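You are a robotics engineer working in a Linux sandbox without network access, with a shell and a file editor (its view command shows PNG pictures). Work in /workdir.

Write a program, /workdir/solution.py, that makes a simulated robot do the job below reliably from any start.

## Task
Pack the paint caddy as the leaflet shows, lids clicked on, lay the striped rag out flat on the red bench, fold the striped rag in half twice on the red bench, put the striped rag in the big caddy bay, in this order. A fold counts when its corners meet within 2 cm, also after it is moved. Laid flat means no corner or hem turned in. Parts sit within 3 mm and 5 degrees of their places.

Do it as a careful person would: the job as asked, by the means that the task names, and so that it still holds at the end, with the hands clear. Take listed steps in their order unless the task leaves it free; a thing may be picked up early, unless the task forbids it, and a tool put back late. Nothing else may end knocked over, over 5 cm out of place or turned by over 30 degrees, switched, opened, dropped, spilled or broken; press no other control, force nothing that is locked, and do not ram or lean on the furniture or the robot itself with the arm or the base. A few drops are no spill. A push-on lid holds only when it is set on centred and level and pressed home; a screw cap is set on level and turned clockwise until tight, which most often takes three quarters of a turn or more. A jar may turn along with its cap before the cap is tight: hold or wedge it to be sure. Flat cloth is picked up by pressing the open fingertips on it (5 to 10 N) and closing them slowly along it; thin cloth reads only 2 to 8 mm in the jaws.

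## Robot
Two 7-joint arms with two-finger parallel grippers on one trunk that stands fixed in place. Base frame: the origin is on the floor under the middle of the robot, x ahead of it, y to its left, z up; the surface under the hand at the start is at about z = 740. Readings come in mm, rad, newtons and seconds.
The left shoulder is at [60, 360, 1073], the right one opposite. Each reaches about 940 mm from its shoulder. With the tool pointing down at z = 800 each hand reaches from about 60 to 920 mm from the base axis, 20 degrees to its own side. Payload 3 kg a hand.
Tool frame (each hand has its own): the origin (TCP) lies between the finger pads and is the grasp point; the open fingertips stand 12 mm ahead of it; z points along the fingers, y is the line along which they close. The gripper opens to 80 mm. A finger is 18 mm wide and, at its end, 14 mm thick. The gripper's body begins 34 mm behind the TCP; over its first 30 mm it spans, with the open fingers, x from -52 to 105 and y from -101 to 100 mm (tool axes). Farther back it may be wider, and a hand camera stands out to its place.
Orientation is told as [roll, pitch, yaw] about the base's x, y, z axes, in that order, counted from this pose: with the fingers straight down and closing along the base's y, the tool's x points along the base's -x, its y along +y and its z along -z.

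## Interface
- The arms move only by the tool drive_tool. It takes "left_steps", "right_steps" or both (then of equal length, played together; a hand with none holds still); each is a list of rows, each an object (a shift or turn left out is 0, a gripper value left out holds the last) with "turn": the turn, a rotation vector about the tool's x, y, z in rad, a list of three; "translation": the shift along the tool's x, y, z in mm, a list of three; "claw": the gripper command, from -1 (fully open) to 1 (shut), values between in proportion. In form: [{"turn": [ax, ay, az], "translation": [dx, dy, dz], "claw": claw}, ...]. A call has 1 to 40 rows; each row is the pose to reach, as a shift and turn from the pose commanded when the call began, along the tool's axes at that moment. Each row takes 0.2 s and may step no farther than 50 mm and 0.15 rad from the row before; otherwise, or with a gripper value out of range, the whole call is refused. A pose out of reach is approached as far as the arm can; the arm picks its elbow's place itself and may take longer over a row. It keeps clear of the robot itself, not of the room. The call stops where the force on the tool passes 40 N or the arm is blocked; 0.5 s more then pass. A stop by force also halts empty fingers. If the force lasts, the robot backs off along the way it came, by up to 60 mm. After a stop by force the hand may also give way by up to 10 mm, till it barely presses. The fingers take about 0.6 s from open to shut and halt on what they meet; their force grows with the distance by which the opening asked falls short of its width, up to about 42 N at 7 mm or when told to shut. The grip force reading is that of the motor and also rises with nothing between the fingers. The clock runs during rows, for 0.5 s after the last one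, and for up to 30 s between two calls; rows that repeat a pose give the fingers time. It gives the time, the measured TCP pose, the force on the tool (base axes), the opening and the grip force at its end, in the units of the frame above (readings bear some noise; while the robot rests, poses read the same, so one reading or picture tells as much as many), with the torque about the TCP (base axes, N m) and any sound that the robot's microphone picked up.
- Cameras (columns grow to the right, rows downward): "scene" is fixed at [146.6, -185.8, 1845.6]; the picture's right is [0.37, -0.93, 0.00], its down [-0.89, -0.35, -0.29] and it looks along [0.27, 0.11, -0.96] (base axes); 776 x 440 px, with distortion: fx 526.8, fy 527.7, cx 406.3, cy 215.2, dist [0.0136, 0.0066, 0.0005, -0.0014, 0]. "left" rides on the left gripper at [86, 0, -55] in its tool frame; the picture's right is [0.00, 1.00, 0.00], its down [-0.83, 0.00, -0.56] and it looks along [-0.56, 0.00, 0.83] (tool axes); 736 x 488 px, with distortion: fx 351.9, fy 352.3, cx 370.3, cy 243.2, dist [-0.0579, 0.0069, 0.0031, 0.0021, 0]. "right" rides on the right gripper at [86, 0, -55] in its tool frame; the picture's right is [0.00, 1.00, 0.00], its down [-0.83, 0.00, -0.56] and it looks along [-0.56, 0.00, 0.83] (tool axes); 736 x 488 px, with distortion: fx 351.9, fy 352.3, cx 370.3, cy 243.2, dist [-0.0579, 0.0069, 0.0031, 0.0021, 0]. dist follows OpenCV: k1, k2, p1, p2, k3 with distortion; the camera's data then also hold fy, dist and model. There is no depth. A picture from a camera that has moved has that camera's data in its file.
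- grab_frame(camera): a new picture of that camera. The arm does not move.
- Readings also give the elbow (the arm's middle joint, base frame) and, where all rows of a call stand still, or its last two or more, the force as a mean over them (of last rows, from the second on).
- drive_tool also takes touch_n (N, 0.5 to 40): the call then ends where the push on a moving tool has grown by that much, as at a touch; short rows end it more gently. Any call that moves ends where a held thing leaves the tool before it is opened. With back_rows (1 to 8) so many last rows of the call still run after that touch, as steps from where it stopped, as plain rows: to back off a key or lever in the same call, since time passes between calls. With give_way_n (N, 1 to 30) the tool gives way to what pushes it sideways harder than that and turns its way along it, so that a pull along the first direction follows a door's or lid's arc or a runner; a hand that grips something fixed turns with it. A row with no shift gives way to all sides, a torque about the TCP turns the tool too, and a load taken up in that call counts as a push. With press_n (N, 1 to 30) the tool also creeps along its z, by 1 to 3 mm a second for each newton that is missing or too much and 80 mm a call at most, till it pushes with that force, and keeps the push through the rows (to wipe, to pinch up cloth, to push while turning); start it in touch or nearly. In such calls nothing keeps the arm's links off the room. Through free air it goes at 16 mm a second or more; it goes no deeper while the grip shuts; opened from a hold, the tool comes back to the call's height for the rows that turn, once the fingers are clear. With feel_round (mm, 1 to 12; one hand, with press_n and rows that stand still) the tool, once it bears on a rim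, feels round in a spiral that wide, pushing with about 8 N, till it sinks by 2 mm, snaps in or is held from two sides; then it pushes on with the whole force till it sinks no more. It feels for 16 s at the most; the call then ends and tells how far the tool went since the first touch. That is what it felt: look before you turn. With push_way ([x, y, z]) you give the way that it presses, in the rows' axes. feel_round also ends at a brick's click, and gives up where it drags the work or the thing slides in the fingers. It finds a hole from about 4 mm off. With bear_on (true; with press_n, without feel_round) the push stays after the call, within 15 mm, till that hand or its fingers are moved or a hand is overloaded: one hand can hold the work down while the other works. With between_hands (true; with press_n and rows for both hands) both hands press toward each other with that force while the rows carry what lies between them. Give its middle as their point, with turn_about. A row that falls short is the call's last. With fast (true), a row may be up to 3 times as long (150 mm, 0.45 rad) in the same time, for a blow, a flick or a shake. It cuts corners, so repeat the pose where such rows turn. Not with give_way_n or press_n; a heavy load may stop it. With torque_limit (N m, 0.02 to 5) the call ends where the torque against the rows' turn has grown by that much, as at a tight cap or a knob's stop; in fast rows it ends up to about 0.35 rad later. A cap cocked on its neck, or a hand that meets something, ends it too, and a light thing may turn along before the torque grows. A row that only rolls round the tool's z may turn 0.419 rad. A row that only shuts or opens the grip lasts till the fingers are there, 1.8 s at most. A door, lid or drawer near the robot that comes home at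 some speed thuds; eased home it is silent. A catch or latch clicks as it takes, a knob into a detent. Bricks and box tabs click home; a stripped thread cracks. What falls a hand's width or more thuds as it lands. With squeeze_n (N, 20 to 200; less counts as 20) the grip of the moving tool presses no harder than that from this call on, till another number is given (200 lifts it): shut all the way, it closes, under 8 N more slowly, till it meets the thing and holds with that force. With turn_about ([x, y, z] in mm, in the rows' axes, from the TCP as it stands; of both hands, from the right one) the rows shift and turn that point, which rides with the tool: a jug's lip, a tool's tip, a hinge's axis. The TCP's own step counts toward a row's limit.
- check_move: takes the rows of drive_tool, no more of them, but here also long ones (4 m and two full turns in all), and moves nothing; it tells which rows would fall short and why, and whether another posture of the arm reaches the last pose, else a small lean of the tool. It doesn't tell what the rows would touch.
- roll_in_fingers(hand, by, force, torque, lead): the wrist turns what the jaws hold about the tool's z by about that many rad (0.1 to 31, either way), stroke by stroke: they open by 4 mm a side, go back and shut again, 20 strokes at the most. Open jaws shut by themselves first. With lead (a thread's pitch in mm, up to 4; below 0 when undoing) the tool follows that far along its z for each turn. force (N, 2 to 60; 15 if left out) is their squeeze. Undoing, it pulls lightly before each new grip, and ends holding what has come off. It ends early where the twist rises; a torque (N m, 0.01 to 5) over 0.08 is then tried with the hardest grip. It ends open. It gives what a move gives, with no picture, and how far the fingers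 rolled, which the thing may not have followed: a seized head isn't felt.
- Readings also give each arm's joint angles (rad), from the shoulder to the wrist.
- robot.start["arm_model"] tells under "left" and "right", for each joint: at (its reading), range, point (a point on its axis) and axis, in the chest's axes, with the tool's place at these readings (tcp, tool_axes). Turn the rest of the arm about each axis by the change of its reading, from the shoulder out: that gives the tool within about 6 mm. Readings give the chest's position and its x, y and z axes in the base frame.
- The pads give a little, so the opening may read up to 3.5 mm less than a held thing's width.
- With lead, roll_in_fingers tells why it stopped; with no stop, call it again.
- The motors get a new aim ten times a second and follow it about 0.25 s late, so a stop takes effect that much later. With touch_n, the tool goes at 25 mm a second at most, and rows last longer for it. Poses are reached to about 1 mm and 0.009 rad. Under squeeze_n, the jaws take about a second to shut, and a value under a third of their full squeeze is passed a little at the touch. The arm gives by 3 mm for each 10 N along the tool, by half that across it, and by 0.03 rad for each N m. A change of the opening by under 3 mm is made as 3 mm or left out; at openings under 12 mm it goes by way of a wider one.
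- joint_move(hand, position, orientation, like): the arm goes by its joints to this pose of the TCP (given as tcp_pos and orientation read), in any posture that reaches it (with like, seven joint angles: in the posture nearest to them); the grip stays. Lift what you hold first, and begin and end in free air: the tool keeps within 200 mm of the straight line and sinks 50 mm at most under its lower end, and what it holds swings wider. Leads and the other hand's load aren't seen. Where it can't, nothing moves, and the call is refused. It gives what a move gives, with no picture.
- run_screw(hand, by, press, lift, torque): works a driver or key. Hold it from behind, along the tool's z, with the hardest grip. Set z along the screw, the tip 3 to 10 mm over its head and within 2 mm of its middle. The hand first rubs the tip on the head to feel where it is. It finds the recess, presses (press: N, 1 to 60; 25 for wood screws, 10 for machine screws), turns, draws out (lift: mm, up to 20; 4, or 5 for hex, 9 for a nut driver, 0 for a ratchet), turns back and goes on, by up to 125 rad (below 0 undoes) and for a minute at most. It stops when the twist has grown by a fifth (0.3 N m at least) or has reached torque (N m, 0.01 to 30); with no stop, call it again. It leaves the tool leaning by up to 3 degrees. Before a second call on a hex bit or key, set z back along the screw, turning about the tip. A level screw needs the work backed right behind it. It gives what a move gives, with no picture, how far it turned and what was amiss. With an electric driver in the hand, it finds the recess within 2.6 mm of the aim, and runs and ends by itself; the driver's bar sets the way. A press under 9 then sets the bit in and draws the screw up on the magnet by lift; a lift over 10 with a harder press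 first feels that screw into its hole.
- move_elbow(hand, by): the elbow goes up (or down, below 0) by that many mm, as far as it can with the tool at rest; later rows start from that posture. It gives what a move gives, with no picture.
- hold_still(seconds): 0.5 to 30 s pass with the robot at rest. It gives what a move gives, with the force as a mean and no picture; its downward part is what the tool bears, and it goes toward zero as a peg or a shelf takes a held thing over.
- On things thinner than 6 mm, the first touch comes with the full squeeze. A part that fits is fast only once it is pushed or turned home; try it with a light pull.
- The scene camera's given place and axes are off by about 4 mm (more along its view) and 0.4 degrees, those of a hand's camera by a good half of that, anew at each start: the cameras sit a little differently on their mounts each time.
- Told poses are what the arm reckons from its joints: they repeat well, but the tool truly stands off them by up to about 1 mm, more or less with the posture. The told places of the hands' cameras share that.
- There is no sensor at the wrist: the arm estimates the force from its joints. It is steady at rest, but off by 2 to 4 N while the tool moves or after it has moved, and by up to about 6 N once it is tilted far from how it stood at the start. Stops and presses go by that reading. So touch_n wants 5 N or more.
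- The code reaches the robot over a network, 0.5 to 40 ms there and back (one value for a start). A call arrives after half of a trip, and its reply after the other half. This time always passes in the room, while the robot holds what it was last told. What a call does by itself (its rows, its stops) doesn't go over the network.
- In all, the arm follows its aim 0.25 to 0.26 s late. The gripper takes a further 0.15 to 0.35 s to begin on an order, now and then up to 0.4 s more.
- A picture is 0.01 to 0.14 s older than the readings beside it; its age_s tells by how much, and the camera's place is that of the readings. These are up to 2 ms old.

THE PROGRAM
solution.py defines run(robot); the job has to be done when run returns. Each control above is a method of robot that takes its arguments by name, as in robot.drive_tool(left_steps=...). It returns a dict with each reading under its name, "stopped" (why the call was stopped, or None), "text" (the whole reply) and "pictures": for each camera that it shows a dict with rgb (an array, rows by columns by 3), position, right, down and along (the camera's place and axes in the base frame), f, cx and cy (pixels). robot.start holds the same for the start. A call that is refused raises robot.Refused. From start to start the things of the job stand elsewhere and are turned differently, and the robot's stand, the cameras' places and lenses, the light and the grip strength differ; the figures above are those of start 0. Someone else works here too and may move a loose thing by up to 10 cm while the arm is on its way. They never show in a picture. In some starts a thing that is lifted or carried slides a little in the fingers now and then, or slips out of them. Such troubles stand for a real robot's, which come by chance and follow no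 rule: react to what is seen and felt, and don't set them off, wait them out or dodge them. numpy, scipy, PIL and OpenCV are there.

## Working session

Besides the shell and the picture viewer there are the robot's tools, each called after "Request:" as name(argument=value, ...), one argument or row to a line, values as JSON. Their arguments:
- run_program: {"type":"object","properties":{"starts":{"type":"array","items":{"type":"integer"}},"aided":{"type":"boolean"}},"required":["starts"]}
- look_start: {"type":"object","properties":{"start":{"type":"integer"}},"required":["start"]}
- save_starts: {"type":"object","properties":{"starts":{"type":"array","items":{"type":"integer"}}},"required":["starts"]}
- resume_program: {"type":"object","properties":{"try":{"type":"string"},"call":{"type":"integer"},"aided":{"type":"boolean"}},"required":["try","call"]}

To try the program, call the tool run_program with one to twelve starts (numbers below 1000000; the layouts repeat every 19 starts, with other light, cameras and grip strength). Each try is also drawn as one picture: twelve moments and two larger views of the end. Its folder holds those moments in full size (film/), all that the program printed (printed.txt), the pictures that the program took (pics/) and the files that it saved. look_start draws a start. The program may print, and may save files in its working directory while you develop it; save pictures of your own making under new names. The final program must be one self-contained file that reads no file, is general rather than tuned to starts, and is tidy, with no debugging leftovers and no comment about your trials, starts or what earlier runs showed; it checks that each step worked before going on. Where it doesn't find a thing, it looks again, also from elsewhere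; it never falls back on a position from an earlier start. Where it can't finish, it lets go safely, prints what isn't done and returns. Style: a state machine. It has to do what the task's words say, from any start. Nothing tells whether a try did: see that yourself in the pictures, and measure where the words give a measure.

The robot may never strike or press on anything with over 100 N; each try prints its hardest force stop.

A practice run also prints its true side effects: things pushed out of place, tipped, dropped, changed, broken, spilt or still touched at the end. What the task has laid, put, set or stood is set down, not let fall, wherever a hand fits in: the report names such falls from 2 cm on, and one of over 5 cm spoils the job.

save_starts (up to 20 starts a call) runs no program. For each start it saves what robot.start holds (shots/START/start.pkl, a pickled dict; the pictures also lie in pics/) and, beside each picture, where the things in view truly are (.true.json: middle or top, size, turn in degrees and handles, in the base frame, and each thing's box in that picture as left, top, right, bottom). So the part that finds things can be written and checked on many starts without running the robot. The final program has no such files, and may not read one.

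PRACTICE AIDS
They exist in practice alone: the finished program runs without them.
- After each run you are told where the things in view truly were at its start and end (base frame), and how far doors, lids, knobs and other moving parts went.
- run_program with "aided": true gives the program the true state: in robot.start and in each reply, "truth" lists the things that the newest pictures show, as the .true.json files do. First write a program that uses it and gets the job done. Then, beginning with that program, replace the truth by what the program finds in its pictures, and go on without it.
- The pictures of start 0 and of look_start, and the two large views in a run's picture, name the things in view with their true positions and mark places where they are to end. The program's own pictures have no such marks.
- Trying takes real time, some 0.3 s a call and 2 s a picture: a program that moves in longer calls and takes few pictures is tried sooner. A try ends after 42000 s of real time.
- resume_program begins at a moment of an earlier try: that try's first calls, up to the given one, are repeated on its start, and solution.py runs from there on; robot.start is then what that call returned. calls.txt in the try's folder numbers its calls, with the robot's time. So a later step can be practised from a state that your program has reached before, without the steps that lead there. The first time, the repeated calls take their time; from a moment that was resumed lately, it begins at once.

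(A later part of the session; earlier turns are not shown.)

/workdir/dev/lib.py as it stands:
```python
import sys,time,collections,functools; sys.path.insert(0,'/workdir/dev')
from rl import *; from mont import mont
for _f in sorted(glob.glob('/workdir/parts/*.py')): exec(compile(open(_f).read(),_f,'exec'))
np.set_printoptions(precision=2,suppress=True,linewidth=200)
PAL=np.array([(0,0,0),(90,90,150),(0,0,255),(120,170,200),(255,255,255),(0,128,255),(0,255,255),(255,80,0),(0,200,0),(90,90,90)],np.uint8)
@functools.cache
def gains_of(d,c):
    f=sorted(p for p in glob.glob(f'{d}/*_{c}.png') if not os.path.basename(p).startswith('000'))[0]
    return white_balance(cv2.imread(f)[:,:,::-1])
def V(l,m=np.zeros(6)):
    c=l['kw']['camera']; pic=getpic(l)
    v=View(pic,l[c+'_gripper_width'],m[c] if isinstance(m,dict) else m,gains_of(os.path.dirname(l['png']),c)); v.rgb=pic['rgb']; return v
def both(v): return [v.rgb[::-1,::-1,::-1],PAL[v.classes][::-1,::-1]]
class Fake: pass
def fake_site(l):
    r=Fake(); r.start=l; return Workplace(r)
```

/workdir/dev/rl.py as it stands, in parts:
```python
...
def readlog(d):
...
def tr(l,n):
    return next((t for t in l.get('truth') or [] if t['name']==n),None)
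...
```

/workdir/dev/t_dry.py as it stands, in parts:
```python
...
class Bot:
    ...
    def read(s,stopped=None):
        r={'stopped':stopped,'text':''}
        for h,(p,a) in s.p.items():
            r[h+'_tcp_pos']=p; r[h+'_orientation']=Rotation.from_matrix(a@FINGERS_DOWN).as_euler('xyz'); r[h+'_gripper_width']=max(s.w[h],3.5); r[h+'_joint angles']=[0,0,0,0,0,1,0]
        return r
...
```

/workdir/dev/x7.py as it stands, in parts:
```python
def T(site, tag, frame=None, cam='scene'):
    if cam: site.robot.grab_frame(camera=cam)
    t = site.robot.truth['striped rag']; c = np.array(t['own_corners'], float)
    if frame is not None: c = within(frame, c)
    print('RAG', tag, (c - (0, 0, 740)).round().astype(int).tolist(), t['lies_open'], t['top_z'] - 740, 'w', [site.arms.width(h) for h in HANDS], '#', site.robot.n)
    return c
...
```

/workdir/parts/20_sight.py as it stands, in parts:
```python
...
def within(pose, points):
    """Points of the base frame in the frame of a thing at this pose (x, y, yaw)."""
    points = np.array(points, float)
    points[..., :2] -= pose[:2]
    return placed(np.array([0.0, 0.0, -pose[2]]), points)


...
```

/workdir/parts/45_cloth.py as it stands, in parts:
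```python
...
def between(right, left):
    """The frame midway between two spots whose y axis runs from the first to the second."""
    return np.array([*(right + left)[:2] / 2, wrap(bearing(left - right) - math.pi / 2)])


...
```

```bash
cd /workdir; cat dev/ctx.py; grep -h "^Setback" data/041_start*/printed.txt | cut -c1-110 | sed 's/[0-9.]\+ N/N/' | sort | uniq -c | sort -rn; grep -B4 "does not come taut" data/041_start*/printed.txt | grep "RAG lifted" | cut -c1-220
```

```text
import sys,re
from rl import *
d=f'/workdir/runs/{sys.argv[1]}'; L={l['n']:l for l in readlog(d)}
a,b=int(sys.argv[2]),int(sys.argv[3])
for line in open(d+'/printed.txt'):
    m=re.match(r'\s+#(\d+) ',line)
    if m: n=int(m.group(1))
    elif 'n' not in dir(): continue
    if a<=n<=b:
        if not m: print(line.rstrip()[:150]); continue
        l=L[n]
        if l['call']=='grab_frame': print(n,'pic',l['kw']['camera']); continue
        if 'left_tcp_pos' not in l or l['call']=='check_move': print(n,l['call']); continue
        hs=[h for h in('left','right') if h+'_steps' in l['kw'] or l['kw'].get('hand')==h]
        ex=[x for x in l['text'].split('\n') if not x.startswith(('time','left_','right_','chest','left j','right j'))]
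        print(n,l['call'][:5],*[f"{h[0]}{len(l['kw'].get(h+'_steps',[]))} {np.round(l[h+'_tcp_pos']).astype(int)} o{np.round(l[h+'_orientation'],2)} q{np.round(l[h+'_joint angles'],2)} w{l[h+'_gripper_width']}" for h in hs],{k:v for k,v in l['kw'].items() if k in('touch_n','press_n')} or '',' '.join(ex)[:260])
     12 Setback in SPREAD_RAG: a hand fell short of its aim
      8 Setback in SPREAD_RAG: the rag's edge does not come taut
      8 Setback in HANG_RAG: the rag is not in the left hand
      3 Setback in SPAN_RAG: the rag is not in the right hand
      3 Setback in READ_RAG: the rag is not in the left hand
      2 Setback in STOW_RAG: the move was stopped (stopped in row 3 (right hand): the held thing left the tool; the co
      2 Setback in SEAT_POT: the move was stopped (stopped in row 4 (right hand): the held thing left the tool; the co
      2 Setback in READ_RAG: the move was stopped (stopped in row 5 (left hand): the force on the tool passed its limi
      2 Setback in READ_RAG: the move was stopped (stopped in row 14 (left hand): the force on the tool passed its lim
      2 Setback in HANG_RAG: the move was stopped (stopped in row 9 (left hand): the held thing left the tool; the com
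      2 Setback in HANG_RAG: the move was stopped (stopped in row 8 (left hand): the held thing left the tool; the com
      2 Setback in HANG_RAG: the move was stopped (stopped in row 10 (left hand): the force on the tool passed its lim
      1 Setback in SPREAD_RAG: the rag is not in the left hand
      1 Setback in SPREAD_RAG: the move was stopped (stopped in row 5 (left hand): the held thing left the tool; the c
      1 Setback in SPREAD_RAG: the move was stopped (stopped in row 11 (left hand): the held thing left the tool; the 
      1 Setback in SPAN_RAG: the move was stopped (stopped in row 4 (right hand): the held thing left the tool; the co
      1 Setback in SPAN_RAG: a hand fell short of its aim
      1 Setback in SET_DOWN: the move was stopped (stopped in row 8 (left hand): the held thing left the tool; the com
      1 Setback in SET_DOWN: the move was stopped (stopped in row 6 (left hand): the held thing left the tool; the com
      1 Setback in SET_DOWN: the move was stopped (stopped in row 4 (left hand): the held thing left the tool; the com
      1 Setback in SET_DOWN: the move was stopped (stopped in row 14 (left hand): the held thing left the tool; the co
      1 Setback in SET_DOWN: the move was stopped (stopped in row 1 (left hand): the held thing left the tool; the com
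      1 Setback in SEAT_POT: the move was stopped (stopped in row 10 (right hand): the held thing left the tool; the c
      1 Setback in PICK: the orange pot is no longer where it was
      1 Setback in LAY_BRUSH: the move was stopped (stopped in row 16 (right hand): the held thing left the tool; the 
      1 Setback in HANG_RAG: the move was stopped (stopped in row 3 (left hand): the force on the tool passed its limi
      1 Setback in HANG_RAG: the move was stopped (stopped in row 11 (left hand): the held thing left the tool; the co
      1 Setback in HANG_RAG: the move was stopped (stopped in row 1 (left hand): the force on the tool passed its limi
      1 Setback in FIT_LID: the move was stopped (stopped in row 11 (right hand): the held thing left the tool; the co
      1 Setback in FIT_LID: the move was stopped (stopped in row 10 (right hand): the held thing left the tool; the co
data/041_start133/printed.txt-RAG lifted 200 [[69, -194, 133], [20, -166, 271], [0, 213, 289], [-4, 157, 37]] 0.2 318.0 w [2.4, 1.8] # 299
data/041_start133/printed.txt-RAG lifted 199 [[42, 179, 112], [8, 210, 247], [6, -186, 164], [-4, -184, 269]] 0.21 316.0 w [11.4, 3.6] # 1092
data/041_start143/printed.txt-RAG lifted 203 [[-9, 191, 184], [-3, 207, 280], [-57, -107, 51], [-1, -203, 295]] 0.27 315.0 w [4.2, 2.9] # 361
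data/041_start145/printed.txt-RAG lifted 212 [[-1, 225, 291], [-28, 132, 47], [-15, -259, 234], [16, -166, 319]] 0.21 319.0 w [2.7, 2.7] # 614
data/041_start146/printed.txt-RAG lifted 179 [[0, 188, 308], [-43, 124, 45], [1, -197, 292], [51, -94, 54]] 0.21 308.0 w [2.3, 3.0] # 866
data/041_start146/printed.txt-RAG lifted 164 [[45, 173, 43], [0, 158, 314], [7, -193, 219], [-7, -181, 175]] 0.26 314.0 w [2.3, 3.0] # 940
data/041_start148/printed.txt-RAG lifted 197 [[32, 174, 47], [0, 210, 290], [13, -195, 283], [44, -206, 94]] 0.14 316.0 w [2.7, 3.5] # 1035
data/041_start150/printed.txt-RAG lifted 193 [[-1, -204, 300], [30, -167, 27], [28, 254, 112], [3, 158, 251]] 0.19 311.0 w [2.8, 2.0] # 538
```

```bash
cd /workdir; python3 - <<'E'
import glob,re,ast,numpy as np
for f in sorted(glob.glob('data/041_start*/printed.txt')):
    s=f.split('start')[1][:3]; out=[]; pend=None
    L=open(f).read().split('\n')
    for i,line in enumerate(L):
        m=re.match(r'RAG lifted (\d+) (\[\[.*?\]\])',line)
        if m:
            g=2*int(m.group(1)); c=np.array(ast.literal_eval(m.group(2))); r='--'; res=''
            for l2 in L[i+1:i+80]:
                m2=re.match(r'RAG taut (\d+) (\[\[.*?\]\])',l2)
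                if m2: r=g+int(m2.group(1)); c=np.array(ast.literal_eval(m2.group(2)))
                if l2.startswith('QUAD') : res=l2[7:70]; break
                if l2.startswith('RAG lifted'): break
            o=np.argsort(-c[:,2]); t=c[o[:2]]; t=t[np.argsort(t[:,1])]
            print(s,g,r,'held',sorted(o[:2].tolist()),t.tolist(),'low z',c[o[2:],2],res)
E
```

```text
133 400 -- held [1, 2] [[20, -166, 271], [0, 213, 289]] low z [133  37] False [[237.0, 230.0], [168.0, 142.0]] [14.0, 13.0, 22.0, 22.0]
133 390 403 held [1, 2] [[-2, -194, 326], [-1, 196, 300]] low z [82 34] False [[433.0, 420.0], [273.0, 265.0]] [5.0, 20.0, 2.0, 13.0] 0
133 402 416 held [0, 3] [[0, -201, 319], [0, 218, 289]] low z [48 34] False [[436.0, 426.0], [285.0, 292.0]] [24.0, 5.0, 6.0, 4.0] 0.
133 388 396 held [0, 3] [[0, -212, 289], [1, 208, 309]] low z [57 28] False [[434.0, 425.0], [294.0, 278.0]] [21.0, 5.0, 12.0, 2.0] 0
133 404 413 held [0, 3] [[0, -209, 305], [0, 217, 307]] low z [67 62] False [[432.0, 436.0], [284.0, 291.0]] [28.0, 7.0, 13.0, 6.0] 0
133 402 405 held [0, 3] [[1, -216, 287], [0, 210, 306]] low z [65 24] False [[433.0, 424.0], [295.0, 279.0]] [28.0, 6.0, 5.0, 2.0] 0.
133 372 386 held [1, 2] [[3, -207, 292], [-1, 215, 263]] low z [26 20] False [[436.0, 436.0], [296.0, 289.0]] [5.0, 4.0, 4.0, 23.0] 0.
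133 398 -- held [1, 3] [[-4, -184, 269], [8, 210, 247]] low z [164 112] False [[220.0, 207.0], [174.0, 155.0]] [13.0, 23.0, 40.0, 8.0] 
135 396 406 held [0, 3] [[0, -217, 291], [-1, 218, 288]] low z [57 25] False [[432.0, 433.0], [290.0, 297.0]] [11.0, 16.0, 7.0, 5.0] 0
135 408 409 held [0, 3] [[-1, -217, 306], [0, 209, 311]] low z [23 21] False [[434.0, 435.0], [293.0, 295.0]] [7.0, 15.0, 3.0, 0.0] 0.
135 404 408 held [0, 3] [[0, -216, 302], [-4, 198, 318]] low z [39 23] False [[435.0, 433.0], [295.0, 292.0]] [7.0, 15.0, 4.0, 1.0] 0.
135 404 415 held [0, 3] [[-2, -221, 303], [-1, 210, 315]] low z [21 21] False [[434.0, 435.0], [295.0, 296.0]] [7.0, 15.0, 3.0, 0.0] 0.
135 406 414 held [1, 2] [[0, -213, 298], [-1, 221, 274]] low z [42 39] False [[437.0, 432.0], [281.0, 275.0]] [2.0, 4.0, 2.0, 1.0] 1.0
135 404 417 held [0, 3] [[0, -219, 304], [-2, 218, 304]] low z [19  9] True [[434.0, 439.0], [297.0, 297.0]] [9.0, 2.0, 2.0, 4.0] 0.99
135 364 378 held [0, 3] [[-1, -192, 304], [1, 204, 303]] low z [43 27] False [[436.0, 428.0], [292.0, 299.0]] [15.0, 5.0, 23.0, 2.0] 0
135 384 402 held [0, 3] [[0, -199, 303], [1, 205, 309]] low z [75 42] False [[436.0, 434.0], [268.0, 265.0]] [2.0, 17.0, 3.0, 1.0] 1.
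135 384 402 held [1, 2] [[-2, -213, 282], [1, 212, 307]] low z [33 16] False [[436.0, 435.0], [295.0, 293.0]] [12.0, 12.0, 11.0, 0.0] 
137 360 416 held [0, 3] [[47, -195, 271], [3, 238, 283]] low z [91 81] False [[432.0, 435.0], [235.0, 220.0]] [7.0, 12.0, 17.0, 3.0] 0
137 404 409 held [1, 2] [[0, -203, 312], [1, 217, 288]] low z [40 38] False [[431.0, 433.0], [263.0, 266.0]] [5.0, 7.0, 3.0, 0.0] 1.0
137 380 404 held [1, 2] [[5, -207, 316], [-6, 212, 247]] low z [73 35] False [[432.0, 435.0], [260.0, 233.0]] [4.0, 2.0, 1.0, 1.0] 1.0
137 402 410 held [0, 3] [[13, -191, 306], [0, 212, 301]] low z [38 22] True [[436.0, 431.0], [294.0, 293.0]] [7.0, 5.0, 1.0, 5.0] 0.99
137 396 412 held [1, 2] [[12, -213, 315], [9, 203, 312]] low z [61 40] False [[435.0, 423.0], [280.0, 298.0]] [12.0, 7.0, 3.0, 3.0] 0.
139 352 369 held [0, 3] [[0, -192, 308], [19, 186, 269]] low z [38 29] False [[439.0, 411.0], [285.0, 298.0]] [10.0, 8.0, 5.0, 33.0] 0
139 402 413 held [1, 2] [[2, -203, 309], [-3, 221, 311]] low z [27 22] True [[433.0, 437.0], [293.0, 298.0]] [7.0, 0.0, 5.0, 5.0] 0.99
139 384 395 held [0, 3] [[-1, -219, 298], [1, 212, 295]] low z [229 133] False [[425.0, 461.0], [158.0, 140.0]] [24.0, 54.0, 15.0, 27.0]
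139 406 420 held [0, 3] [[-1, -218, 299], [-1, 216, 290]] low z [232 132] False [[355.0, 407.0], [169.0, 143.0]] [30.0, 1.0, 1.0, 44.0] 0
139 406 420 held [0, 3] [[-1, -219, 298], [3, 215, 289]] low z [96 37] False [[435.0, 430.0], [244.0, 279.0]] [9.0, 5.0, 3.0, 4.0] 1.0
139 402 417 held [1, 2] [[-3, -216, 299], [1, 224, 292]] low z [31 28] True [[432.0, 437.0], [297.0, 291.0]] [7.0, 3.0, 5.0, 3.0] 0.99
139 384 421 held [0, 3] [[0, -213, 300], [0, 226, 291]] low z [33 29] False [[437.0, 434.0], [280.0, 275.0]] [6.0, 10.0, 5.0, 4.0] 1.
139 406 410 held [1, 2] [[2, -199, 306], [2, 221, 290]] low z [34 23] True [[436.0, 436.0], [294.0, 290.0]] [9.0, 3.0, 6.0, 4.0] 0.99
140 358 387 held [0, 2] [[3, -271, 200], [4, 225, 275]] low z [132 102] False [[431.0, 477.0], [177.0, 214.0]] [40.0, 100.0, 26.0, 1.0]
140 398 412 held [1, 2] [[1, -201, 313], [1, 224, 288]] low z [97 20] False [[424.0, 429.0], [305.0, 268.0]] [19.0, 11.0, 6.0, 11.0] 
140 402 410 held [0, 3] [[0, -217, 289], [1, 221, 293]] low z [33 21] True [[435.0, 434.0], [296.0, 290.0]] [5.0, 1.0, 7.0, 2.0] 0.99
140 396 403 held [1, 2] [[3, -209, 292], [0, 218, 309]] low z [53 46] False [[436.0, 427.0], [276.0, 284.0]] [11.0, 6.0, 3.0, 5.0] 0.
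140 396 407 held [0, 3] [[2, -216, 290], [0, 219, 289]] low z [47 23] False [[435.0, 437.0], [296.0, 288.0]] [5.0, 22.0, 12.0, 7.0] 0
140 394 411 held [0, 3] [[0, -214, 298], [-1, 215, 310]] low z [65 39] False [[436.0, 429.0], [266.0, 247.0]] [19.0, 5.0, 3.0, 5.0] 1.
140 392 404 held [1, 2] [[-1, -203, 303], [-1, 212, 277]] low z [46 21] True [[437.0, 428.0], [298.0, 293.0]] [8.0, 10.0, 2.0, 5.0] 0.9
141 392 400 held [1, 2] [[0, -216, 296], [0, 214, 290]] low z [53 23] True [[420.0, 431.0], [283.0, 297.0]] [2.0, 7.0, 9.0, 10.0] 0.9
141 380 420 held [0, 3] [[19, -183, 274], [1, 226, 290]] low z [155  44] False [[426.0, 416.0], [175.0, 277.0]] [2.0, 6.0, 24.0, 8.0] 0.
141 380 391 held [1, 2] [[-11, -191, 317], [0, 206, 301]] low z [46 43] False [[427.0, 428.0], [247.0, 265.0]] [2.0, 2.0, 6.0, 8.0] 1.0
141 374 406 held [0, 3] [[-4, -210, 313], [0, 220, 287]] low z [47 21] False [[431.0, 431.0], [290.0, 293.0]] [9.0, 2.0, 16.0, 5.0] 0.
141 398 402 held [1, 2] [[-4, -202, 317], [-1, 209, 304]] low z [44 42] False [[428.0, 432.0], [251.0, 265.0]] [3.0, 3.0, 6.0, 9.0] 0.9
141 392 409 held [1, 2] [[2, -213, 294], [2, 211, 289]] low z [43 39] False [[431.0, 434.0], [293.0, 292.0]] [17.0, 2.0, 10.0, 5.0] 0
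141 402 406 held [0, 3] [[-3, -210, 313], [1, 222, 300]] low z [48 25] False [[435.0, 436.0], [289.0, 294.0]] [6.0, 2.0, 4.0, 15.0] 0.
141 404 405 held [0, 3] [[5, -211, 289], [0, 222, 298]] low z [49 28] False [[433.0, 437.0], [288.0, 297.0]] [4.0, 4.0, 5.0, 17.0] 0.
141 402 403 held [0, 3] [[5, -209, 290], [-2, 222, 307]] low z [47 30] False [[431.0, 438.0], [292.0, 294.0]] [0.0, 4.0, 5.0, 18.0] 0.
141 384 401 held [0, 3] [[0, -214, 296], [4, 213, 289]] low z [87 27] False [[385.0, 433.0], [257.0, 309.0]] [9.0, 1.0, 29.0, 15.0] 0
141 392 398 held [1, 2] [[1, -191, 299], [-2, 206, 309]] low z [40 40] False [[432.0, 431.0], [249.0, 268.0]] [2.0, 7.0, 1.0, 6.0] 0.9
141 394 402 held [0, 3] [[5, -216, 289], [1, 216, 288]] low z [40 20] False [[429.0, 434.0], [289.0, 296.0]] [7.0, 1.0, 17.0, 5.0] 0.
141 400 410 held [0, 3] [[2, -216, 299], [-1, 219, 306]] low z [46 11] False [[427.0, 435.0], [282.0, 298.0]] [1.0, 1.0, 16.0, 4.0] 0.
141 404 404 held [0, 3] [[4, -219, 287], [0, 211, 309]] low z [59 15] False [[429.0, 435.0], [287.0, 296.0]] [1.0, 3.0, 17.0, 7.0] 0.
141 406 408 held [0, 3] [[2, -220, 295], [1, 213, 305]] low z [46 11] False [[429.0, 436.0], [290.0, 295.0]] [1.0, 1.0, 16.0, 7.0] 0.
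143 406 -- held [1, 3] [[-1, -203, 295], [-3, 207, 280]] low z [184  51] False [[197.0, 258.0], [150.0, 146.0]] [12.0, 6.0, 21.0, 3.0] 0
143 386 409 held [0, 3] [[38, -190, 245], [-35, 148, 243]] low z [151 119] False [[433.0, 431.0], [186.0, 177.0]] [11.0, 5.0, 0.0, 27.0] 0
143 392 405 held [1, 2] [[0, -212, 288], [1, 220, 302]] low z [43 39] False [[411.0, 441.0], [296.0, 285.0]] [36.0, 8.0, 7.0, 12.0] 0
143 410 415 held [1, 2] [[0, -213, 304], [8, 211, 317]] low z [44 41] False [[430.0, 437.0], [281.0, 286.0]] [15.0, 9.0, 1.0, 9.0] 0.
143 396 405 held [0, 3] [[2, -214, 289], [2, 220, 295]] low z [42 24] False [[435.0, 437.0], [272.0, 264.0]] [3.0, 5.0, 5.0, 3.0] 1.0
143 352 368 held [1, 2] [[9, -224, 271], [2, 198, 290]] low z [49 27] False [[428.0, 410.0], [285.0, 297.0]] [3.0, 0.0, 28.0, 7.0] 0.
143 402 413 held [0, 3] [[1, -213, 300], [-1, 219, 304]] low z [45 29] True [[437.0, 429.0], [291.0, 291.0]] [4.0, 12.0, 2.0, 4.0] 0.9
145 400 414 held [1, 2] [[1, -201, 296], [-1, 221, 291]] low z [93 22] False [[431.0, 430.0], [258.0, 285.0]] [7.0, 5.0, 0.0, 3.0] 0.9
145 398 402 held [0, 3] [[2, -212, 289], [1, 205, 304]] low z [32 30] True [[434.0, 437.0], [295.0, 296.0]] [9.0, 6.0, 8.0, 5.0] 0.99
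145 374 390 held [1, 2] [[-1, -202, 312], [0, 209, 290]] low z [218  30] False [[413.0, 441.0], [151.0, 297.0]] [13.0, 40.0, 12.0, 19.0]
145 356 358 held [0, 3] [[-14, -208, 296], [1, 186, 307]] low z [243  41] False [[431.0, 421.0], [143.0, 298.0]] [15.0, 28.0, 27.0, 21.0]
145 384 414 held [0, 3] [[-1, -207, 315], [0, 219, 290]] low z [244  48] False [[436.0, 443.0], [106.0, 255.0]] [12.0, 12.0, 9.0, 4.0] 1
145 424 -- held [0, 3] [[16, -166, 319], [-1, 225, 291]] low z [234  47] False [[297.0, 293.0], [165.0, 164.0]] [8.0, 3.0, 14.0, 79.0] 0
145 398 409 held [0, 3] [[0, -212, 313], [1, 214, 291]] low z [51 40] False [[436.0, 417.0], [275.0, 299.0]] [8.0, 22.0, 5.0, 11.0] 0
145 396 402 held [0, 3] [[1, -215, 307], [1, 213, 289]] low z [56 26] False [[437.0, 434.0], [293.0, 282.0]] [4.0, 21.0, 4.0, 1.0] 0.
145 376 380 held [1, 2] [[0, -213, 288], [1, 202, 289]] low z [51 35] False [[436.0, 433.0], [295.0, 295.0]] [8.0, 5.0, 20.0, 4.0] 0.
145 392 402 held [1, 2] [[-1, -218, 292], [-1, 215, 291]] low z [72 36] False [[432.0, 421.0], [289.0, 293.0]] [2.0, 23.0, 1.0, 12.0] 0
145 368 368 held [0, 3] [[-2, -217, 304], [1, 194, 317]] low z [46 40] False [[437.0, 427.0], [290.0, 296.0]] [17.0, 4.0, 9.0, 6.0] 0.
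145 374 386 held [1, 2] [[1, -205, 284], [1, 216, 294]] low z [65 36] False [[403.0, 410.0], [253.0, 278.0]] [13.0, 23.0, 11.0, 4.0] 
145 336 341 held [0, 3] [[4, -138, 315], [-1, 182, 313]] low z [64 26] False [[386.0, 372.0], [281.0, 298.0]] [5.0, 20.0, 2.0, 4.0] 0.
146 398 411 held [1, 2] [[4, -213, 285], [1, 224, 297]] low z [55 23] False [[418.0, 434.0], [303.0, 269.0]] [8.0, 12.0, 6.0, 31.0] 0
146 364 371 held [0, 3] [[-3, -193, 305], [26, 217, 292]] low z [23 22] True [[435.0, 435.0], [296.0, 296.0]] [7.0, 9.0, 3.0, 2.0] 0.99
146 344 344 held [0, 3] [[0, -180, 300], [25, 222, 281]] low z [47 29] True [[428.0, 434.0], [296.0, 295.0]] [7.0, 2.0, 5.0, 9.0] 0.99
146 358 -- held [0, 2] [[1, -197, 292], [0, 188, 308]] low z [54 45] False [[370.0, 361.0], [130.0, 108.0]] [7.0, 2.0, 41.0, 6.0] 0.
146 328 -- held [1, 2] [[7, -193, 219], [0, 158, 314]] low z [175  43] False [[300.0, 283.0], [164.0, 175.0]] [42.0, 10.0, 47.0, 36.0]
146 386 402 held [1, 2] [[3, -218, 292], [-2, 214, 306]] low z [97 12] False [[404.0, 437.0], [261.0, 302.0]] [1.0, 10.0, 20.0, 10.0] 
146 400 416 held [0, 3] [[0, -199, 303], [2, 227, 290]] low z [31 24] False [[435.0, 432.0], [289.0, 294.0]] [6.0, 13.0, 2.0, 4.0] 0.
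148 392 406 held [0, 3] [[2, -209, 298], [1, 218, 289]] low z [53 37] True [[429.0, 434.0], [296.0, 288.0]] [7.0, 9.0, 5.0, 6.0] 0.99
148 376 390 held [0, 3] [[4, -206, 284], [2, 196, 287]] low z [40 27] False [[434.0, 431.0], [278.0, 294.0]] [12.0, 2.0, 6.0, 5.0] 0.
148 402 407 held [1, 2] [[2, -217, 297], [2, 220, 289]] low z [38 28] False [[435.0, 436.0], [294.0, 298.0]] [3.0, 4.0, 15.0, 5.0] 0.
148 406 416 held [0, 3] [[0, -219, 303], [0, 212, 314]] low z [39 24] True [[438.0, 434.0], [289.0, 296.0]] [4.0, 10.0, 3.0, 3.0] 0.9
148 394 -- held [1, 2] [[13, -195, 283], [0, 210, 290]] low z [94 47] False [[352.0, 357.0], [99.0, 150.0]] [12.0, 2.0, 10.0, 72.0] 0
148 382 401 held [0, 3] [[4, -198, 288], [-7, 206, 277]] low z [162 114] False [[441.0, 425.0], [184.0, 211.0]] [9.0, 6.0, 11.0, 6.0] 0.
148 404 408 held [1, 2] [[0, -212, 301], [3, 217, 287]] low z [48 44] False [[429.0, 437.0], [292.0, 288.0]] [1.0, 4.0, 14.0, 13.0] 0
150 370 414 held [0, 3] [[12, -228, 280], [6, 146, 195]] low z [160  51] False [[423.0, 398.0], [260.0, 193.0]] [24.0, 12.0, 4.0, 14.0] 
150 386 393 held [1, 2] [[0, -208, 291], [3, 222, 285]] low z [36 23] False [[420.0, 436.0], [292.0, 285.0]] [12.0, 5.0, 6.0, 3.0] 0.
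150 386 -- held [0, 3] [[-1, -204, 300], [3, 158, 251]] low z [112  27] False [[216.0, 200.0], [202.0, 172.0]] [1.0, 1.0, 61.0, 21.0] 0
150 332 360 held [1, 2] [[-1, -193, 310], [1, 215, 276]] low z [161  57] False [[344.0, 400.0], [239.0, 170.0]] [22.0, 16.0, 6.0, 9.0] 0
150 322 350 held [0, 3] [[-2, -179, 287], [-5, 124, 232]] low z [139  49] False [[423.0, 384.0], [244.0, 200.0]] [37.0, 6.0, 8.0, 16.0] 0
150 394 410 held [1, 2] [[2, -215, 312], [13, 176, 305]] low z [52 42] False [[377.0, 423.0], [253.0, 262.0]] [7.0, 14.0, 1.0, 2.0] 0.
150 348 -- held [0, 3] [[13, -186, 308], [-7, 179, 283]] low z [44 43] False [[196.0, 141.0], [193.0, 197.0]] [1.0, 1.0, 23.0, 10.0] 0
150 352 357 held [0, 3] [[-15, -217, 276], [-1, 189, 289]] low z [35 19] False [[419.0, 432.0], [297.0, 288.0]] [6.0, 7.0, 15.0, 4.0] 0.
150 384 398 held [0, 3] [[-21, -200, 254], [0, 205, 299]] low z [140  93] False [[427.0, 424.0], [202.0, 214.0]] [9.0, 17.0, 7.0, 4.0] 0.
150 370 372 held [1, 2] [[-9, -216, 309], [2, 198, 292]] low z [52 29] False [[432.0, 433.0], [289.0, 297.0]] [23.0, 4.0, 6.0, 1.0] 0.
150 376 381 held [0, 3] [[1, -200, 301], [15, 214, 302]] low z [40 33] False [[432.0, 431.0], [291.0, 292.0]] [2.0, 4.0, 2.0, 15.0] 0.
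151 386 400 held [0, 3] [[-1, -211, 309], [0, 205, 287]] low z [111  23] False [[434.0, 414.0], [238.0, 305.0]] [6.0, 13.0, 6.0, 17.0] 0
151 398 399 held [1, 2] [[3, -202, 314], [0, 209, 304]] low z [40 28] True [[433.0, 424.0], [301.0, 285.0]] [3.0, 9.0, 7.0, 1.0] 0.99
151 388 396 held [0, 3] [[-1, -217, 289], [0, 190, 304]] low z [44 32] False [[436.0, 429.0], [296.0, 295.0]] [7.0, 9.0, 2.0, 19.0] 0.
151 400 400 held [1, 2] [[2, -214, 289], [1, 212, 290]] low z [62 26] False [[431.0, 432.0], [272.0, 260.0]] [14.0, 7.0, 2.0, 5.0] 0.
151 348 351 held [1, 2] [[-3, -172, 280], [1, 188, 289]] low z [101  52] False [[358.0, 375.0], [239.0, 269.0]] [16.0, 1.0, 16.0, 6.0] 0
151 362 379 held [1, 2] [[0, -183, 312], [-13, 195, 321]] low z [65 57] False [[356.0, 394.0], [262.0, 264.0]] [17.0, 1.0, 1.0, 2.0] 1.
151 368 386 held [1, 2] [[-3, -190, 297], [-2, 196, 331]] low z [62 52] False [[368.0, 392.0], [256.0, 271.0]] [23.0, 1.0, 4.0, 1.0] 0.
151 338 338 held [0, 3] [[16, -155, 322], [-3, 154, 291]] low z [59 57] False [[394.0, 361.0], [289.0, 291.0]] [7.0, 16.0, 3.0, 18.0] 0
151 328 329 held [0, 3] [[9, -138, 285], [0, 169, 290]] low z [50 36] False [[388.0, 364.0], [272.0, 301.0]] [6.0, 10.0, 3.0, 21.0] 0
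151 326 334 held [0, 3] [[6, -128, 292], [-1, 173, 297]] low z [49 37] False [[404.0, 362.0], [275.0, 295.0]] [2.0, 13.0, 6.0, 19.0] 0
```

```bash
cd /workdir/dev; cat > s_flip.py <<'E'
from lib import *
import re,ast
res=collections.defaultdict(list)
for run in sys.argv[1:]:
  for d in sorted(glob.glob(f'/workdir/data/{run}_start*')):
    L={l['n']:l for l in readlog(d)}; T=open(d+'/printed.txt').read().split('\n'); s=d.split('start')[1]; n=0; q=None; prev=''; hist=''
    for i,line in enumerate(T):
        m=re.match(r'\s+#(\d+) ',line)
        if m: n=int(m.group(1))
        if line.startswith('QUAD'): q=line
        if line.startswith('== SPREAD'):
            l=L[n]; fr=between(np.array(l['right_tcp_pos']),np.array(l['left_tcp_pos'])); c=within(fr,np.array(tr(l,'striped rag')['centre'],float)); facing=-int(np.sign(c[0]))
            before=tr(l,'striped rag')['lies_open']; way=None; qs=[]; ok=None
            for l2 in T[i+1:]:
                m=re.match(r'\s+#(\d+) ',l2)
                if m: k=int(m.group(1))
                if l2.startswith('RAG over') and way is None:
                    l=L[k]; fr=between(np.array(l['right_tcp_pos']),np.array(l['left_tcp_pos'])); way=-int(np.sign(within(fr,np.array(tr(l,'striped rag')['centre'],float))[0]))
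                if l2.startswith('QUAD'):
                    m=re.match(r'QUAD (\d) (\w+) (\[\[.*?\]\]) (\[.*?\]) (\S+)',l2); a=np.array(ast.literal_eval(m.group(3))); qs.append(f"{a[0].min():.0f}/{a[1].min():.0f}/{a[1].max():.0f} g{np.array(ast.literal_eval(m.group(4))).astype(int)}")
                if l2.startswith('==') and l2.split()[1] in('SPREAD_RAG','HANG_RAG','FOLD_ONCE'): ok=l2.split()[1]=='FOLD_ONCE'; break
            if way is None or ok is None: continue
            res[(way!=facing,way,before>0.8)].append(ok)
            print(s,f'open {before:.2f} facing {facing:2d} way {way:2d}','FLIP' if way!=facing else '    ','OK ' if ok else '-- ',' > '.join(qs))
for k,v in sorted(res.items()): print('flip,way,re',k,sum(v),len(v))
E
python3 s_flip.py 041
```

```text
133 open 0.56 facing  1 way  1      --  420/265/273 g[ 5 20  2 13] > 433/268/275 g[ 3  5  2 18] > 432/263/275 g[ 4  5  4 14]
133 open 0.87 facing -1 way  1 FLIP --  426/285/292 g[24  5  6  4] > 426/286/295 g[24  4  6  2] > 426/286/295 g[25  4  6  2]
133 open 0.91 facing  1 way  1      --  425/278/294 g[21  5 12  2] > 432/276/293 g[21  3  7  9] > 433/276/293 g[21  3  7  9]
133 open 0.55 facing  1 way  1      --  432/284/291 g[28  7 13  6] > 433/291/295 g[27  2  3  4] > 433/290/295 g[27  3  3  4]
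133 open 0.92 facing  1 way  1      --  424/279/295 g[28  6  5  2] > 436/279/292 g[27  4  5  9] > 433/271/294 g[26  4  8  3]
133 open 0.91 facing -1 way  1 FLIP OK  436/289/296 g[ 5  4  4 23] > 435/291/295 g[3 4 1 9]
135 open 0.56 facing -1 way  1 FLIP --  432/290/297 g[11 16  7  5] > 433/289/300 g[10 14  3  1] > 433/289/300 g[ 9 15  2  1]
135 open 0.94 facing  1 way  1      --  434/293/295 g[ 7 15  3  0] > 434/294/295 g[ 6 15  1  0] > 434/294/295 g[ 6 15  2  0]
135 open 0.93 facing  1 way  1      --  433/292/295 g[ 7 15  4  1] > 433/292/295 g[ 7 15  2  0] > 434/293/295 g[ 7 15  2  0]
135 open 0.94 facing  1 way  1      --  434/295/296 g[ 7 15  3  0] > 434/295/295 g[ 7 15  3  1] > 434/295/296 g[ 7 15  3  1]
135 open 0.59 facing  1 way  1      --  432/275/281 g[2 4 2 1] > 431/276/300 g[ 3  3  2 16] > 431/278/300 g[ 2  3  2 15]
135 open 0.93 facing -1 way  1 FLIP OK  434/297/297 g[9 2 2 4] > 435/297/297 g[2 3 2 4]
135 open 0.59 facing -1 way  1 FLIP OK  428/292/299 g[15  5 23  2] > 432/293/299 g[10  5  7  1]
135 open 0.58 facing -1 way  1 FLIP --  434/265/268 g[ 2 17  3  1] > 431/260/299 g[ 2 17  3 21] > 426/263/300 g[ 3 16  2 23]
137 open 0.45 facing  1 way  1      --  432/220/235 g[ 7 12 17  3]
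137 open 0.73 facing -1 way  1 FLIP OK  431/263/266 g[5 7 3 0] > 431/284/298 g[5 7 4 5]
137 open 0.51 facing -1 way  1 FLIP --  432/233/260 g[4 2 1 1] > 422/263/269 g[4 1 1 4] > 433/264/270 g[4 3 1 2]
137 open 0.84 facing -1 way  1 FLIP OK  431/293/294 g[7 5 1 5] > 432/293/294 g[7 3 2 3]
139 open 0.55 facing  1 way  1      --  411/285/298 g[10  8  5 33] > 430/291/295 g[ 7  4  2 41] > 430/291/296 g[ 6  4  2 41]
139 open 0.94 facing -1 way  1 FLIP OK  433/293/298 g[7 0 5 5] > 433/293/298 g[8 1 4 6]
139 open 0.50 facing  1 way  1      --  425/140/158 g[24 54 15 27]
139 open 0.39 facing  1 way  1      --  355/143/169 g[30  1  1 44]
139 open 0.40 facing  1 way  1      --  430/244/279 g[9 5 3 4] > 431/233/274 g[9 1 4 1] > 433/236/271 g[7 1 6 3]
139 open 0.82 facing -1 way  1 FLIP OK  432/291/297 g[7 3 5 3] > 433/294/296 g[2 3 5 3]
139 open 0.58 facing  1 way  1      --  434/275/280 g[ 6 10  5  4] > 433/278/282 g[6 5 4 1] > 433/280/282 g[7 4 4 0]
139 open 0.89 facing -1 way  1 FLIP OK  436/290/294 g[9 3 6 4] > 436/292/295 g[3 4 2 1]
140 open 0.46 facing -1 way  1 FLIP --  431/177/214 g[ 40 100  26   1]
140 open 0.53 facing -1 way  1 FLIP --  424/268/305 g[19 11  6 11] > 423/268/305 g[19 11  5 11] > 423/268/305 g[19 11  5 11]
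140 open 0.88 facing -1 way  1 FLIP OK  434/290/296 g[5 1 7 2] > 434/295/295 g[5 1 2 2]
140 open 0.56 facing  1 way  1      --  427/276/284 g[11  6  3  5] > 427/295/296 g[ 6  3 22  2] > 427/295/296 g[ 6  2 22  2]
140 open 0.94 facing -1 way  1 FLIP OK  435/288/296 g[ 5 22 12  7] > 436/293/295 g[ 4 12  2  3] > 435/293/295 g[ 2 12  1  2]
140 open 0.44 facing -1 way  1 FLIP --  429/247/266 g[19  5  3  5] > 416/265/267 g[13  0  7  6] > 425/263/280 g[16  4  1  3]
140 open 0.83 facing -1 way  1 FLIP OK  428/293/298 g[ 8 10  2  5] > 429/295/297 g[4 5 2 2]
141 open 0.52 facing  1 way -1 FLIP OK  420/283/297 g[ 2  7  9 10] > 425/285/297 g[ 1 10  8 10]
141 open 0.49 facing  1 way -1 FLIP --  416/175/277 g[ 2  6 24  8]
141 open 0.69 facing  1 way -1 FLIP --  427/247/265 g[2 2 6 8] > 427/255/275 g[1 7 6 6] > 396/258/276 g[ 1 21  2  0]
141 open 0.81 facing  1 way -1 FLIP --  431/290/293 g[ 9  2 16  5]
141 open 0.89 facing  1 way -1 FLIP --  428/251/265 g[3 3 6 9] > 425/261/267 g[1 7 3 3] > 428/260/279 g[1 3 3 4]
141 open 0.56 facing  1 way -1 FLIP --  431/292/293 g[17  2 10  5]
141 open 0.91 facing  1 way -1 FLIP --  435/289/294 g[ 6  2  4 15] > 434/288/296 g[ 4  2  4 17] > 435/288/297 g[ 5  2  3 17]
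141 open 0.92 facing -1 way -1      --  433/288/297 g[ 4  4  5 17]
141 open 0.91 facing -1 way -1      --  431/292/294 g[ 0  4  5 18]
141 open 0.58 facing  1 way -1 FLIP --  385/257/309 g[ 9  1 29 15] > 413/257/299 g[ 6  1 20 11] > 412/257/301 g[ 2  2 20 12]
141 open 0.85 facing  1 way -1 FLIP --  431/249/268 g[2 7 1 6] > 424/231/301 g[13 14  1  5] > 423/228/303 g[12 12  1  5]
141 open 0.91 facing  1 way -1 FLIP --  429/289/296 g[ 7  1 17  5] > 430/290/296 g[ 2  2 15  5] > 430/289/296 g[ 0  2 15  4]
141 open 0.94 facing -1 way -1      --  427/282/298 g[ 1  1 16  4]
141 open 0.93 facing -1 way -1      --  429/287/296 g[ 1  3 17  7] > 430/290/295 g[ 0  1 14  8] > 430/290/295 g[ 1  1 13  8]
141 open 0.93 facing -1 way -1      --  429/290/295 g[ 1  1 16  7]
143 open 0.41 facing -1 way  1 FLIP --  431/177/186 g[11  5  0 27]
143 open 0.57 facing -1 way  1 FLIP --  411/285/296 g[36  8  7 12] > 424/274/297 g[31 11  8 10] > 425/266/299 g[28 12  7  9]
143 open 0.89 facing  1 way  1      --  430/281/286 g[15  9  1  9] > 434/282/298 g[8 7 4 4] > 433/282/298 g[8 6 3 3]
143 open 0.92 facing -1 way  1 FLIP OK  435/264/272 g[3 5 5 3] > 436/294/295 g[3 5 5 6]
143 open 0.45 facing -1 way  1 FLIP --  410/285/297 g[ 3  0 28  7] > 407/292/294 g[ 3  2 27  4] > 408/291/294 g[ 4  1 20  4]
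143 open 0.89 facing -1 way  1 FLIP OK  429/291/291 g[ 4 12  2  4] > 431/292/293 g[ 3 12  1  2]
145 open 0.60 facing  1 way  1      --  430/258/285 g[7 5 0 3] > 432/256/270 g[4 4 2 2] > 432/259/269 g[4 5 3 2]
145 open 0.86 facing -1 way  1 FLIP OK  434/295/296 g[9 6 8 5] > 434/295/297 g[3 6 2 6]
145 open 0.43 facing  1 way  1      --  413/151/297 g[13 40 12 19]
145 open 0.58 facing -1 way  1 FLIP --  421/143/298 g[15 28 27 21]
145 open 0.61 facing  1 way  1      --  436/106/255 g[12 12  9  4]
145 open 0.55 facing  1 way  1      --  417/275/299 g[ 8 22  5 11] > 430/291/293 g[ 4 21  0  4] > 430/293/293 g[ 4 24  1  5]
145 open 0.94 facing  1 way  1      --  434/282/293 g[ 4 21  4  1] > 436/280/297 g[ 4 21  4  1] > 436/280/297 g[ 4 23  4  1]
145 open 0.90 facing -1 way  1 FLIP OK  433/295/295 g[ 8  5 20  4] > 434/295/296 g[2 4 4 2]
145 open 0.56 facing  1 way  1      --  421/289/293 g[ 2 23  1 12] > 436/292/292 g[ 1 25  1 17] > 436/292/292 g[ 1 24  1 17]
145 open 0.92 facing -1 way  1 FLIP OK  427/290/296 g[17  4  9  6] > 429/291/295 g[7 4 1 7]
145 open 0.55 facing -1 way  1 FLIP --  403/253/278 g[13 23 11  4] > 365/250/255 g[10  3 13  3]
146 open 0.47 facing -1 way -1      --  418/269/303 g[ 8 12  6 31] > 426/278/298 g[ 2  6  2 29] > 427/278/299 g[ 3  7  2 29]
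146 open 0.90 facing  1 way -1 FLIP OK  435/296/296 g[7 9 3 2]
146 open 0.54 facing  1 way -1 FLIP OK  428/295/296 g[7 2 5 9] > 430/294/297 g[1 1 4 9]
146 open 0.56 facing -1 way -1      --  404/261/302 g[ 1 10 20 10] > 404/262/302 g[ 1 10 19 10]
148 open 0.55 facing -1 way -1      OK  429/288/296 g[7 9 5 6] > 429/291/294 g[3 2 5 6]
148 open 0.64 facing -1 way -1      --  431/278/294 g[12  2  6  5] > 434/293/293 g[ 7 17  4  4] > 435/293/294 g[ 7 18  3  4]
148 open 0.94 facing  1 way -1 FLIP --  435/294/298 g[ 3  4 15  5]
148 open 0.92 facing  1 way -1 FLIP OK  434/289/296 g[ 4 10  3  3]
148 open 0.30 facing  1 way -1 FLIP --  425/184/211 g[ 9  6 11  6]
148 open 0.60 facing  1 way -1 FLIP OK  429/288/292 g[ 1  4 14 13] > 430/290/291 g[ 1  4  9 12]
150 open 0.33 facing  1 way  1      --  398/193/260 g[24 12  4 14]
150 open 0.63 facing -1 way  1 FLIP OK  420/285/292 g[12  5  6  3] > 420/290/294 g[12  5  1  5]
150 open 0.39 facing -1 way  1 FLIP --  344/170/239 g[22 16  6  9]
150 open 0.49 facing -1 way  1 FLIP --  384/200/244 g[37  6  8 16]
150 open 0.59 facing -1 way  1 FLIP --  377/253/262 g[ 7 14  1  2]
150 open 0.56 facing -1 way  1 FLIP --  419/288/297 g[ 6  7 15  4] > 425/290/297 g[ 3  8 14  3] > 425/289/297 g[ 3  7 14  3]
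150 open 0.47 facing  1 way  1      --  424/202/214 g[ 9 17  7  4]
150 open 0.60 facing -1 way  1 FLIP --  432/289/297 g[23  4  6  1] > 434/290/299 g[27  4  2  1] > 435/291/299 g[27  4  2  0]
150 open 0.88 facing -1 way  1 FLIP OK  431/291/292 g[ 2  4  2 15] > 432/291/293 g[2 3 3 5]
151 open 0.45 facing  1 way  1      --  414/238/305 g[ 6 13  6 17] > 420/240/297 g[ 4  6 18 10] > 419/231/297 g[ 6  5 18  8]
151 open 0.82 facing -1 way  1 FLIP OK  424/285/301 g[3 9 7 1] > 426/287/301 g[ 3 10  5  1]
151 open 0.62 facing -1 way  1 FLIP --  429/295/296 g[ 7  9  2 19] > 433/295/296 g[ 6  6  2 20] > 433/295/296 g[ 5  6  2 20]
151 open 0.90 facing -1 way  1 FLIP OK  431/260/272 g[14  7  2  5] > 433/293/294 g[8 5 8 4]
151 open 0.53 facing -1 way  1 FLIP --  358/239/269 g[16  1 16  6] > 356/239/269 g[17  0 19  6] > 378/239/268 g[17 24 19  7]
151 open 0.69 facing  1 way  1      --  356/262/264 g[17  1  1  2]
151 open 0.71 facing  1 way  1      --  368/256/271 g[23  1  4  1]
151 open 0.70 facing -1 way  1 FLIP --  361/289/291 g[ 7 16  3 18] > 367/286/292 g[ 8 17  3 18] > 368/289/292 g[ 6 17  5 18]
151 open 0.77 facing  1 way  1      --  364/272/301 g[ 6 10  3 21] > 367/289/290 g[ 3 10  1 19] > 365/292/292 g[ 4 13  1 18]
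flip,way,re (False, -1, False) 1 4
flip,way,re (False, -1, True) 0 5
flip,way,re (False, 1, False) 0 21
flip,way,re (False, 1, True) 0 7
flip,way,re (True, -1, False) 3 8
flip,way,re (True, -1, True) 2 8
flip,way,re (True, 1, False) 3 22
flip,way,re (True, 1, True) 17 18
```

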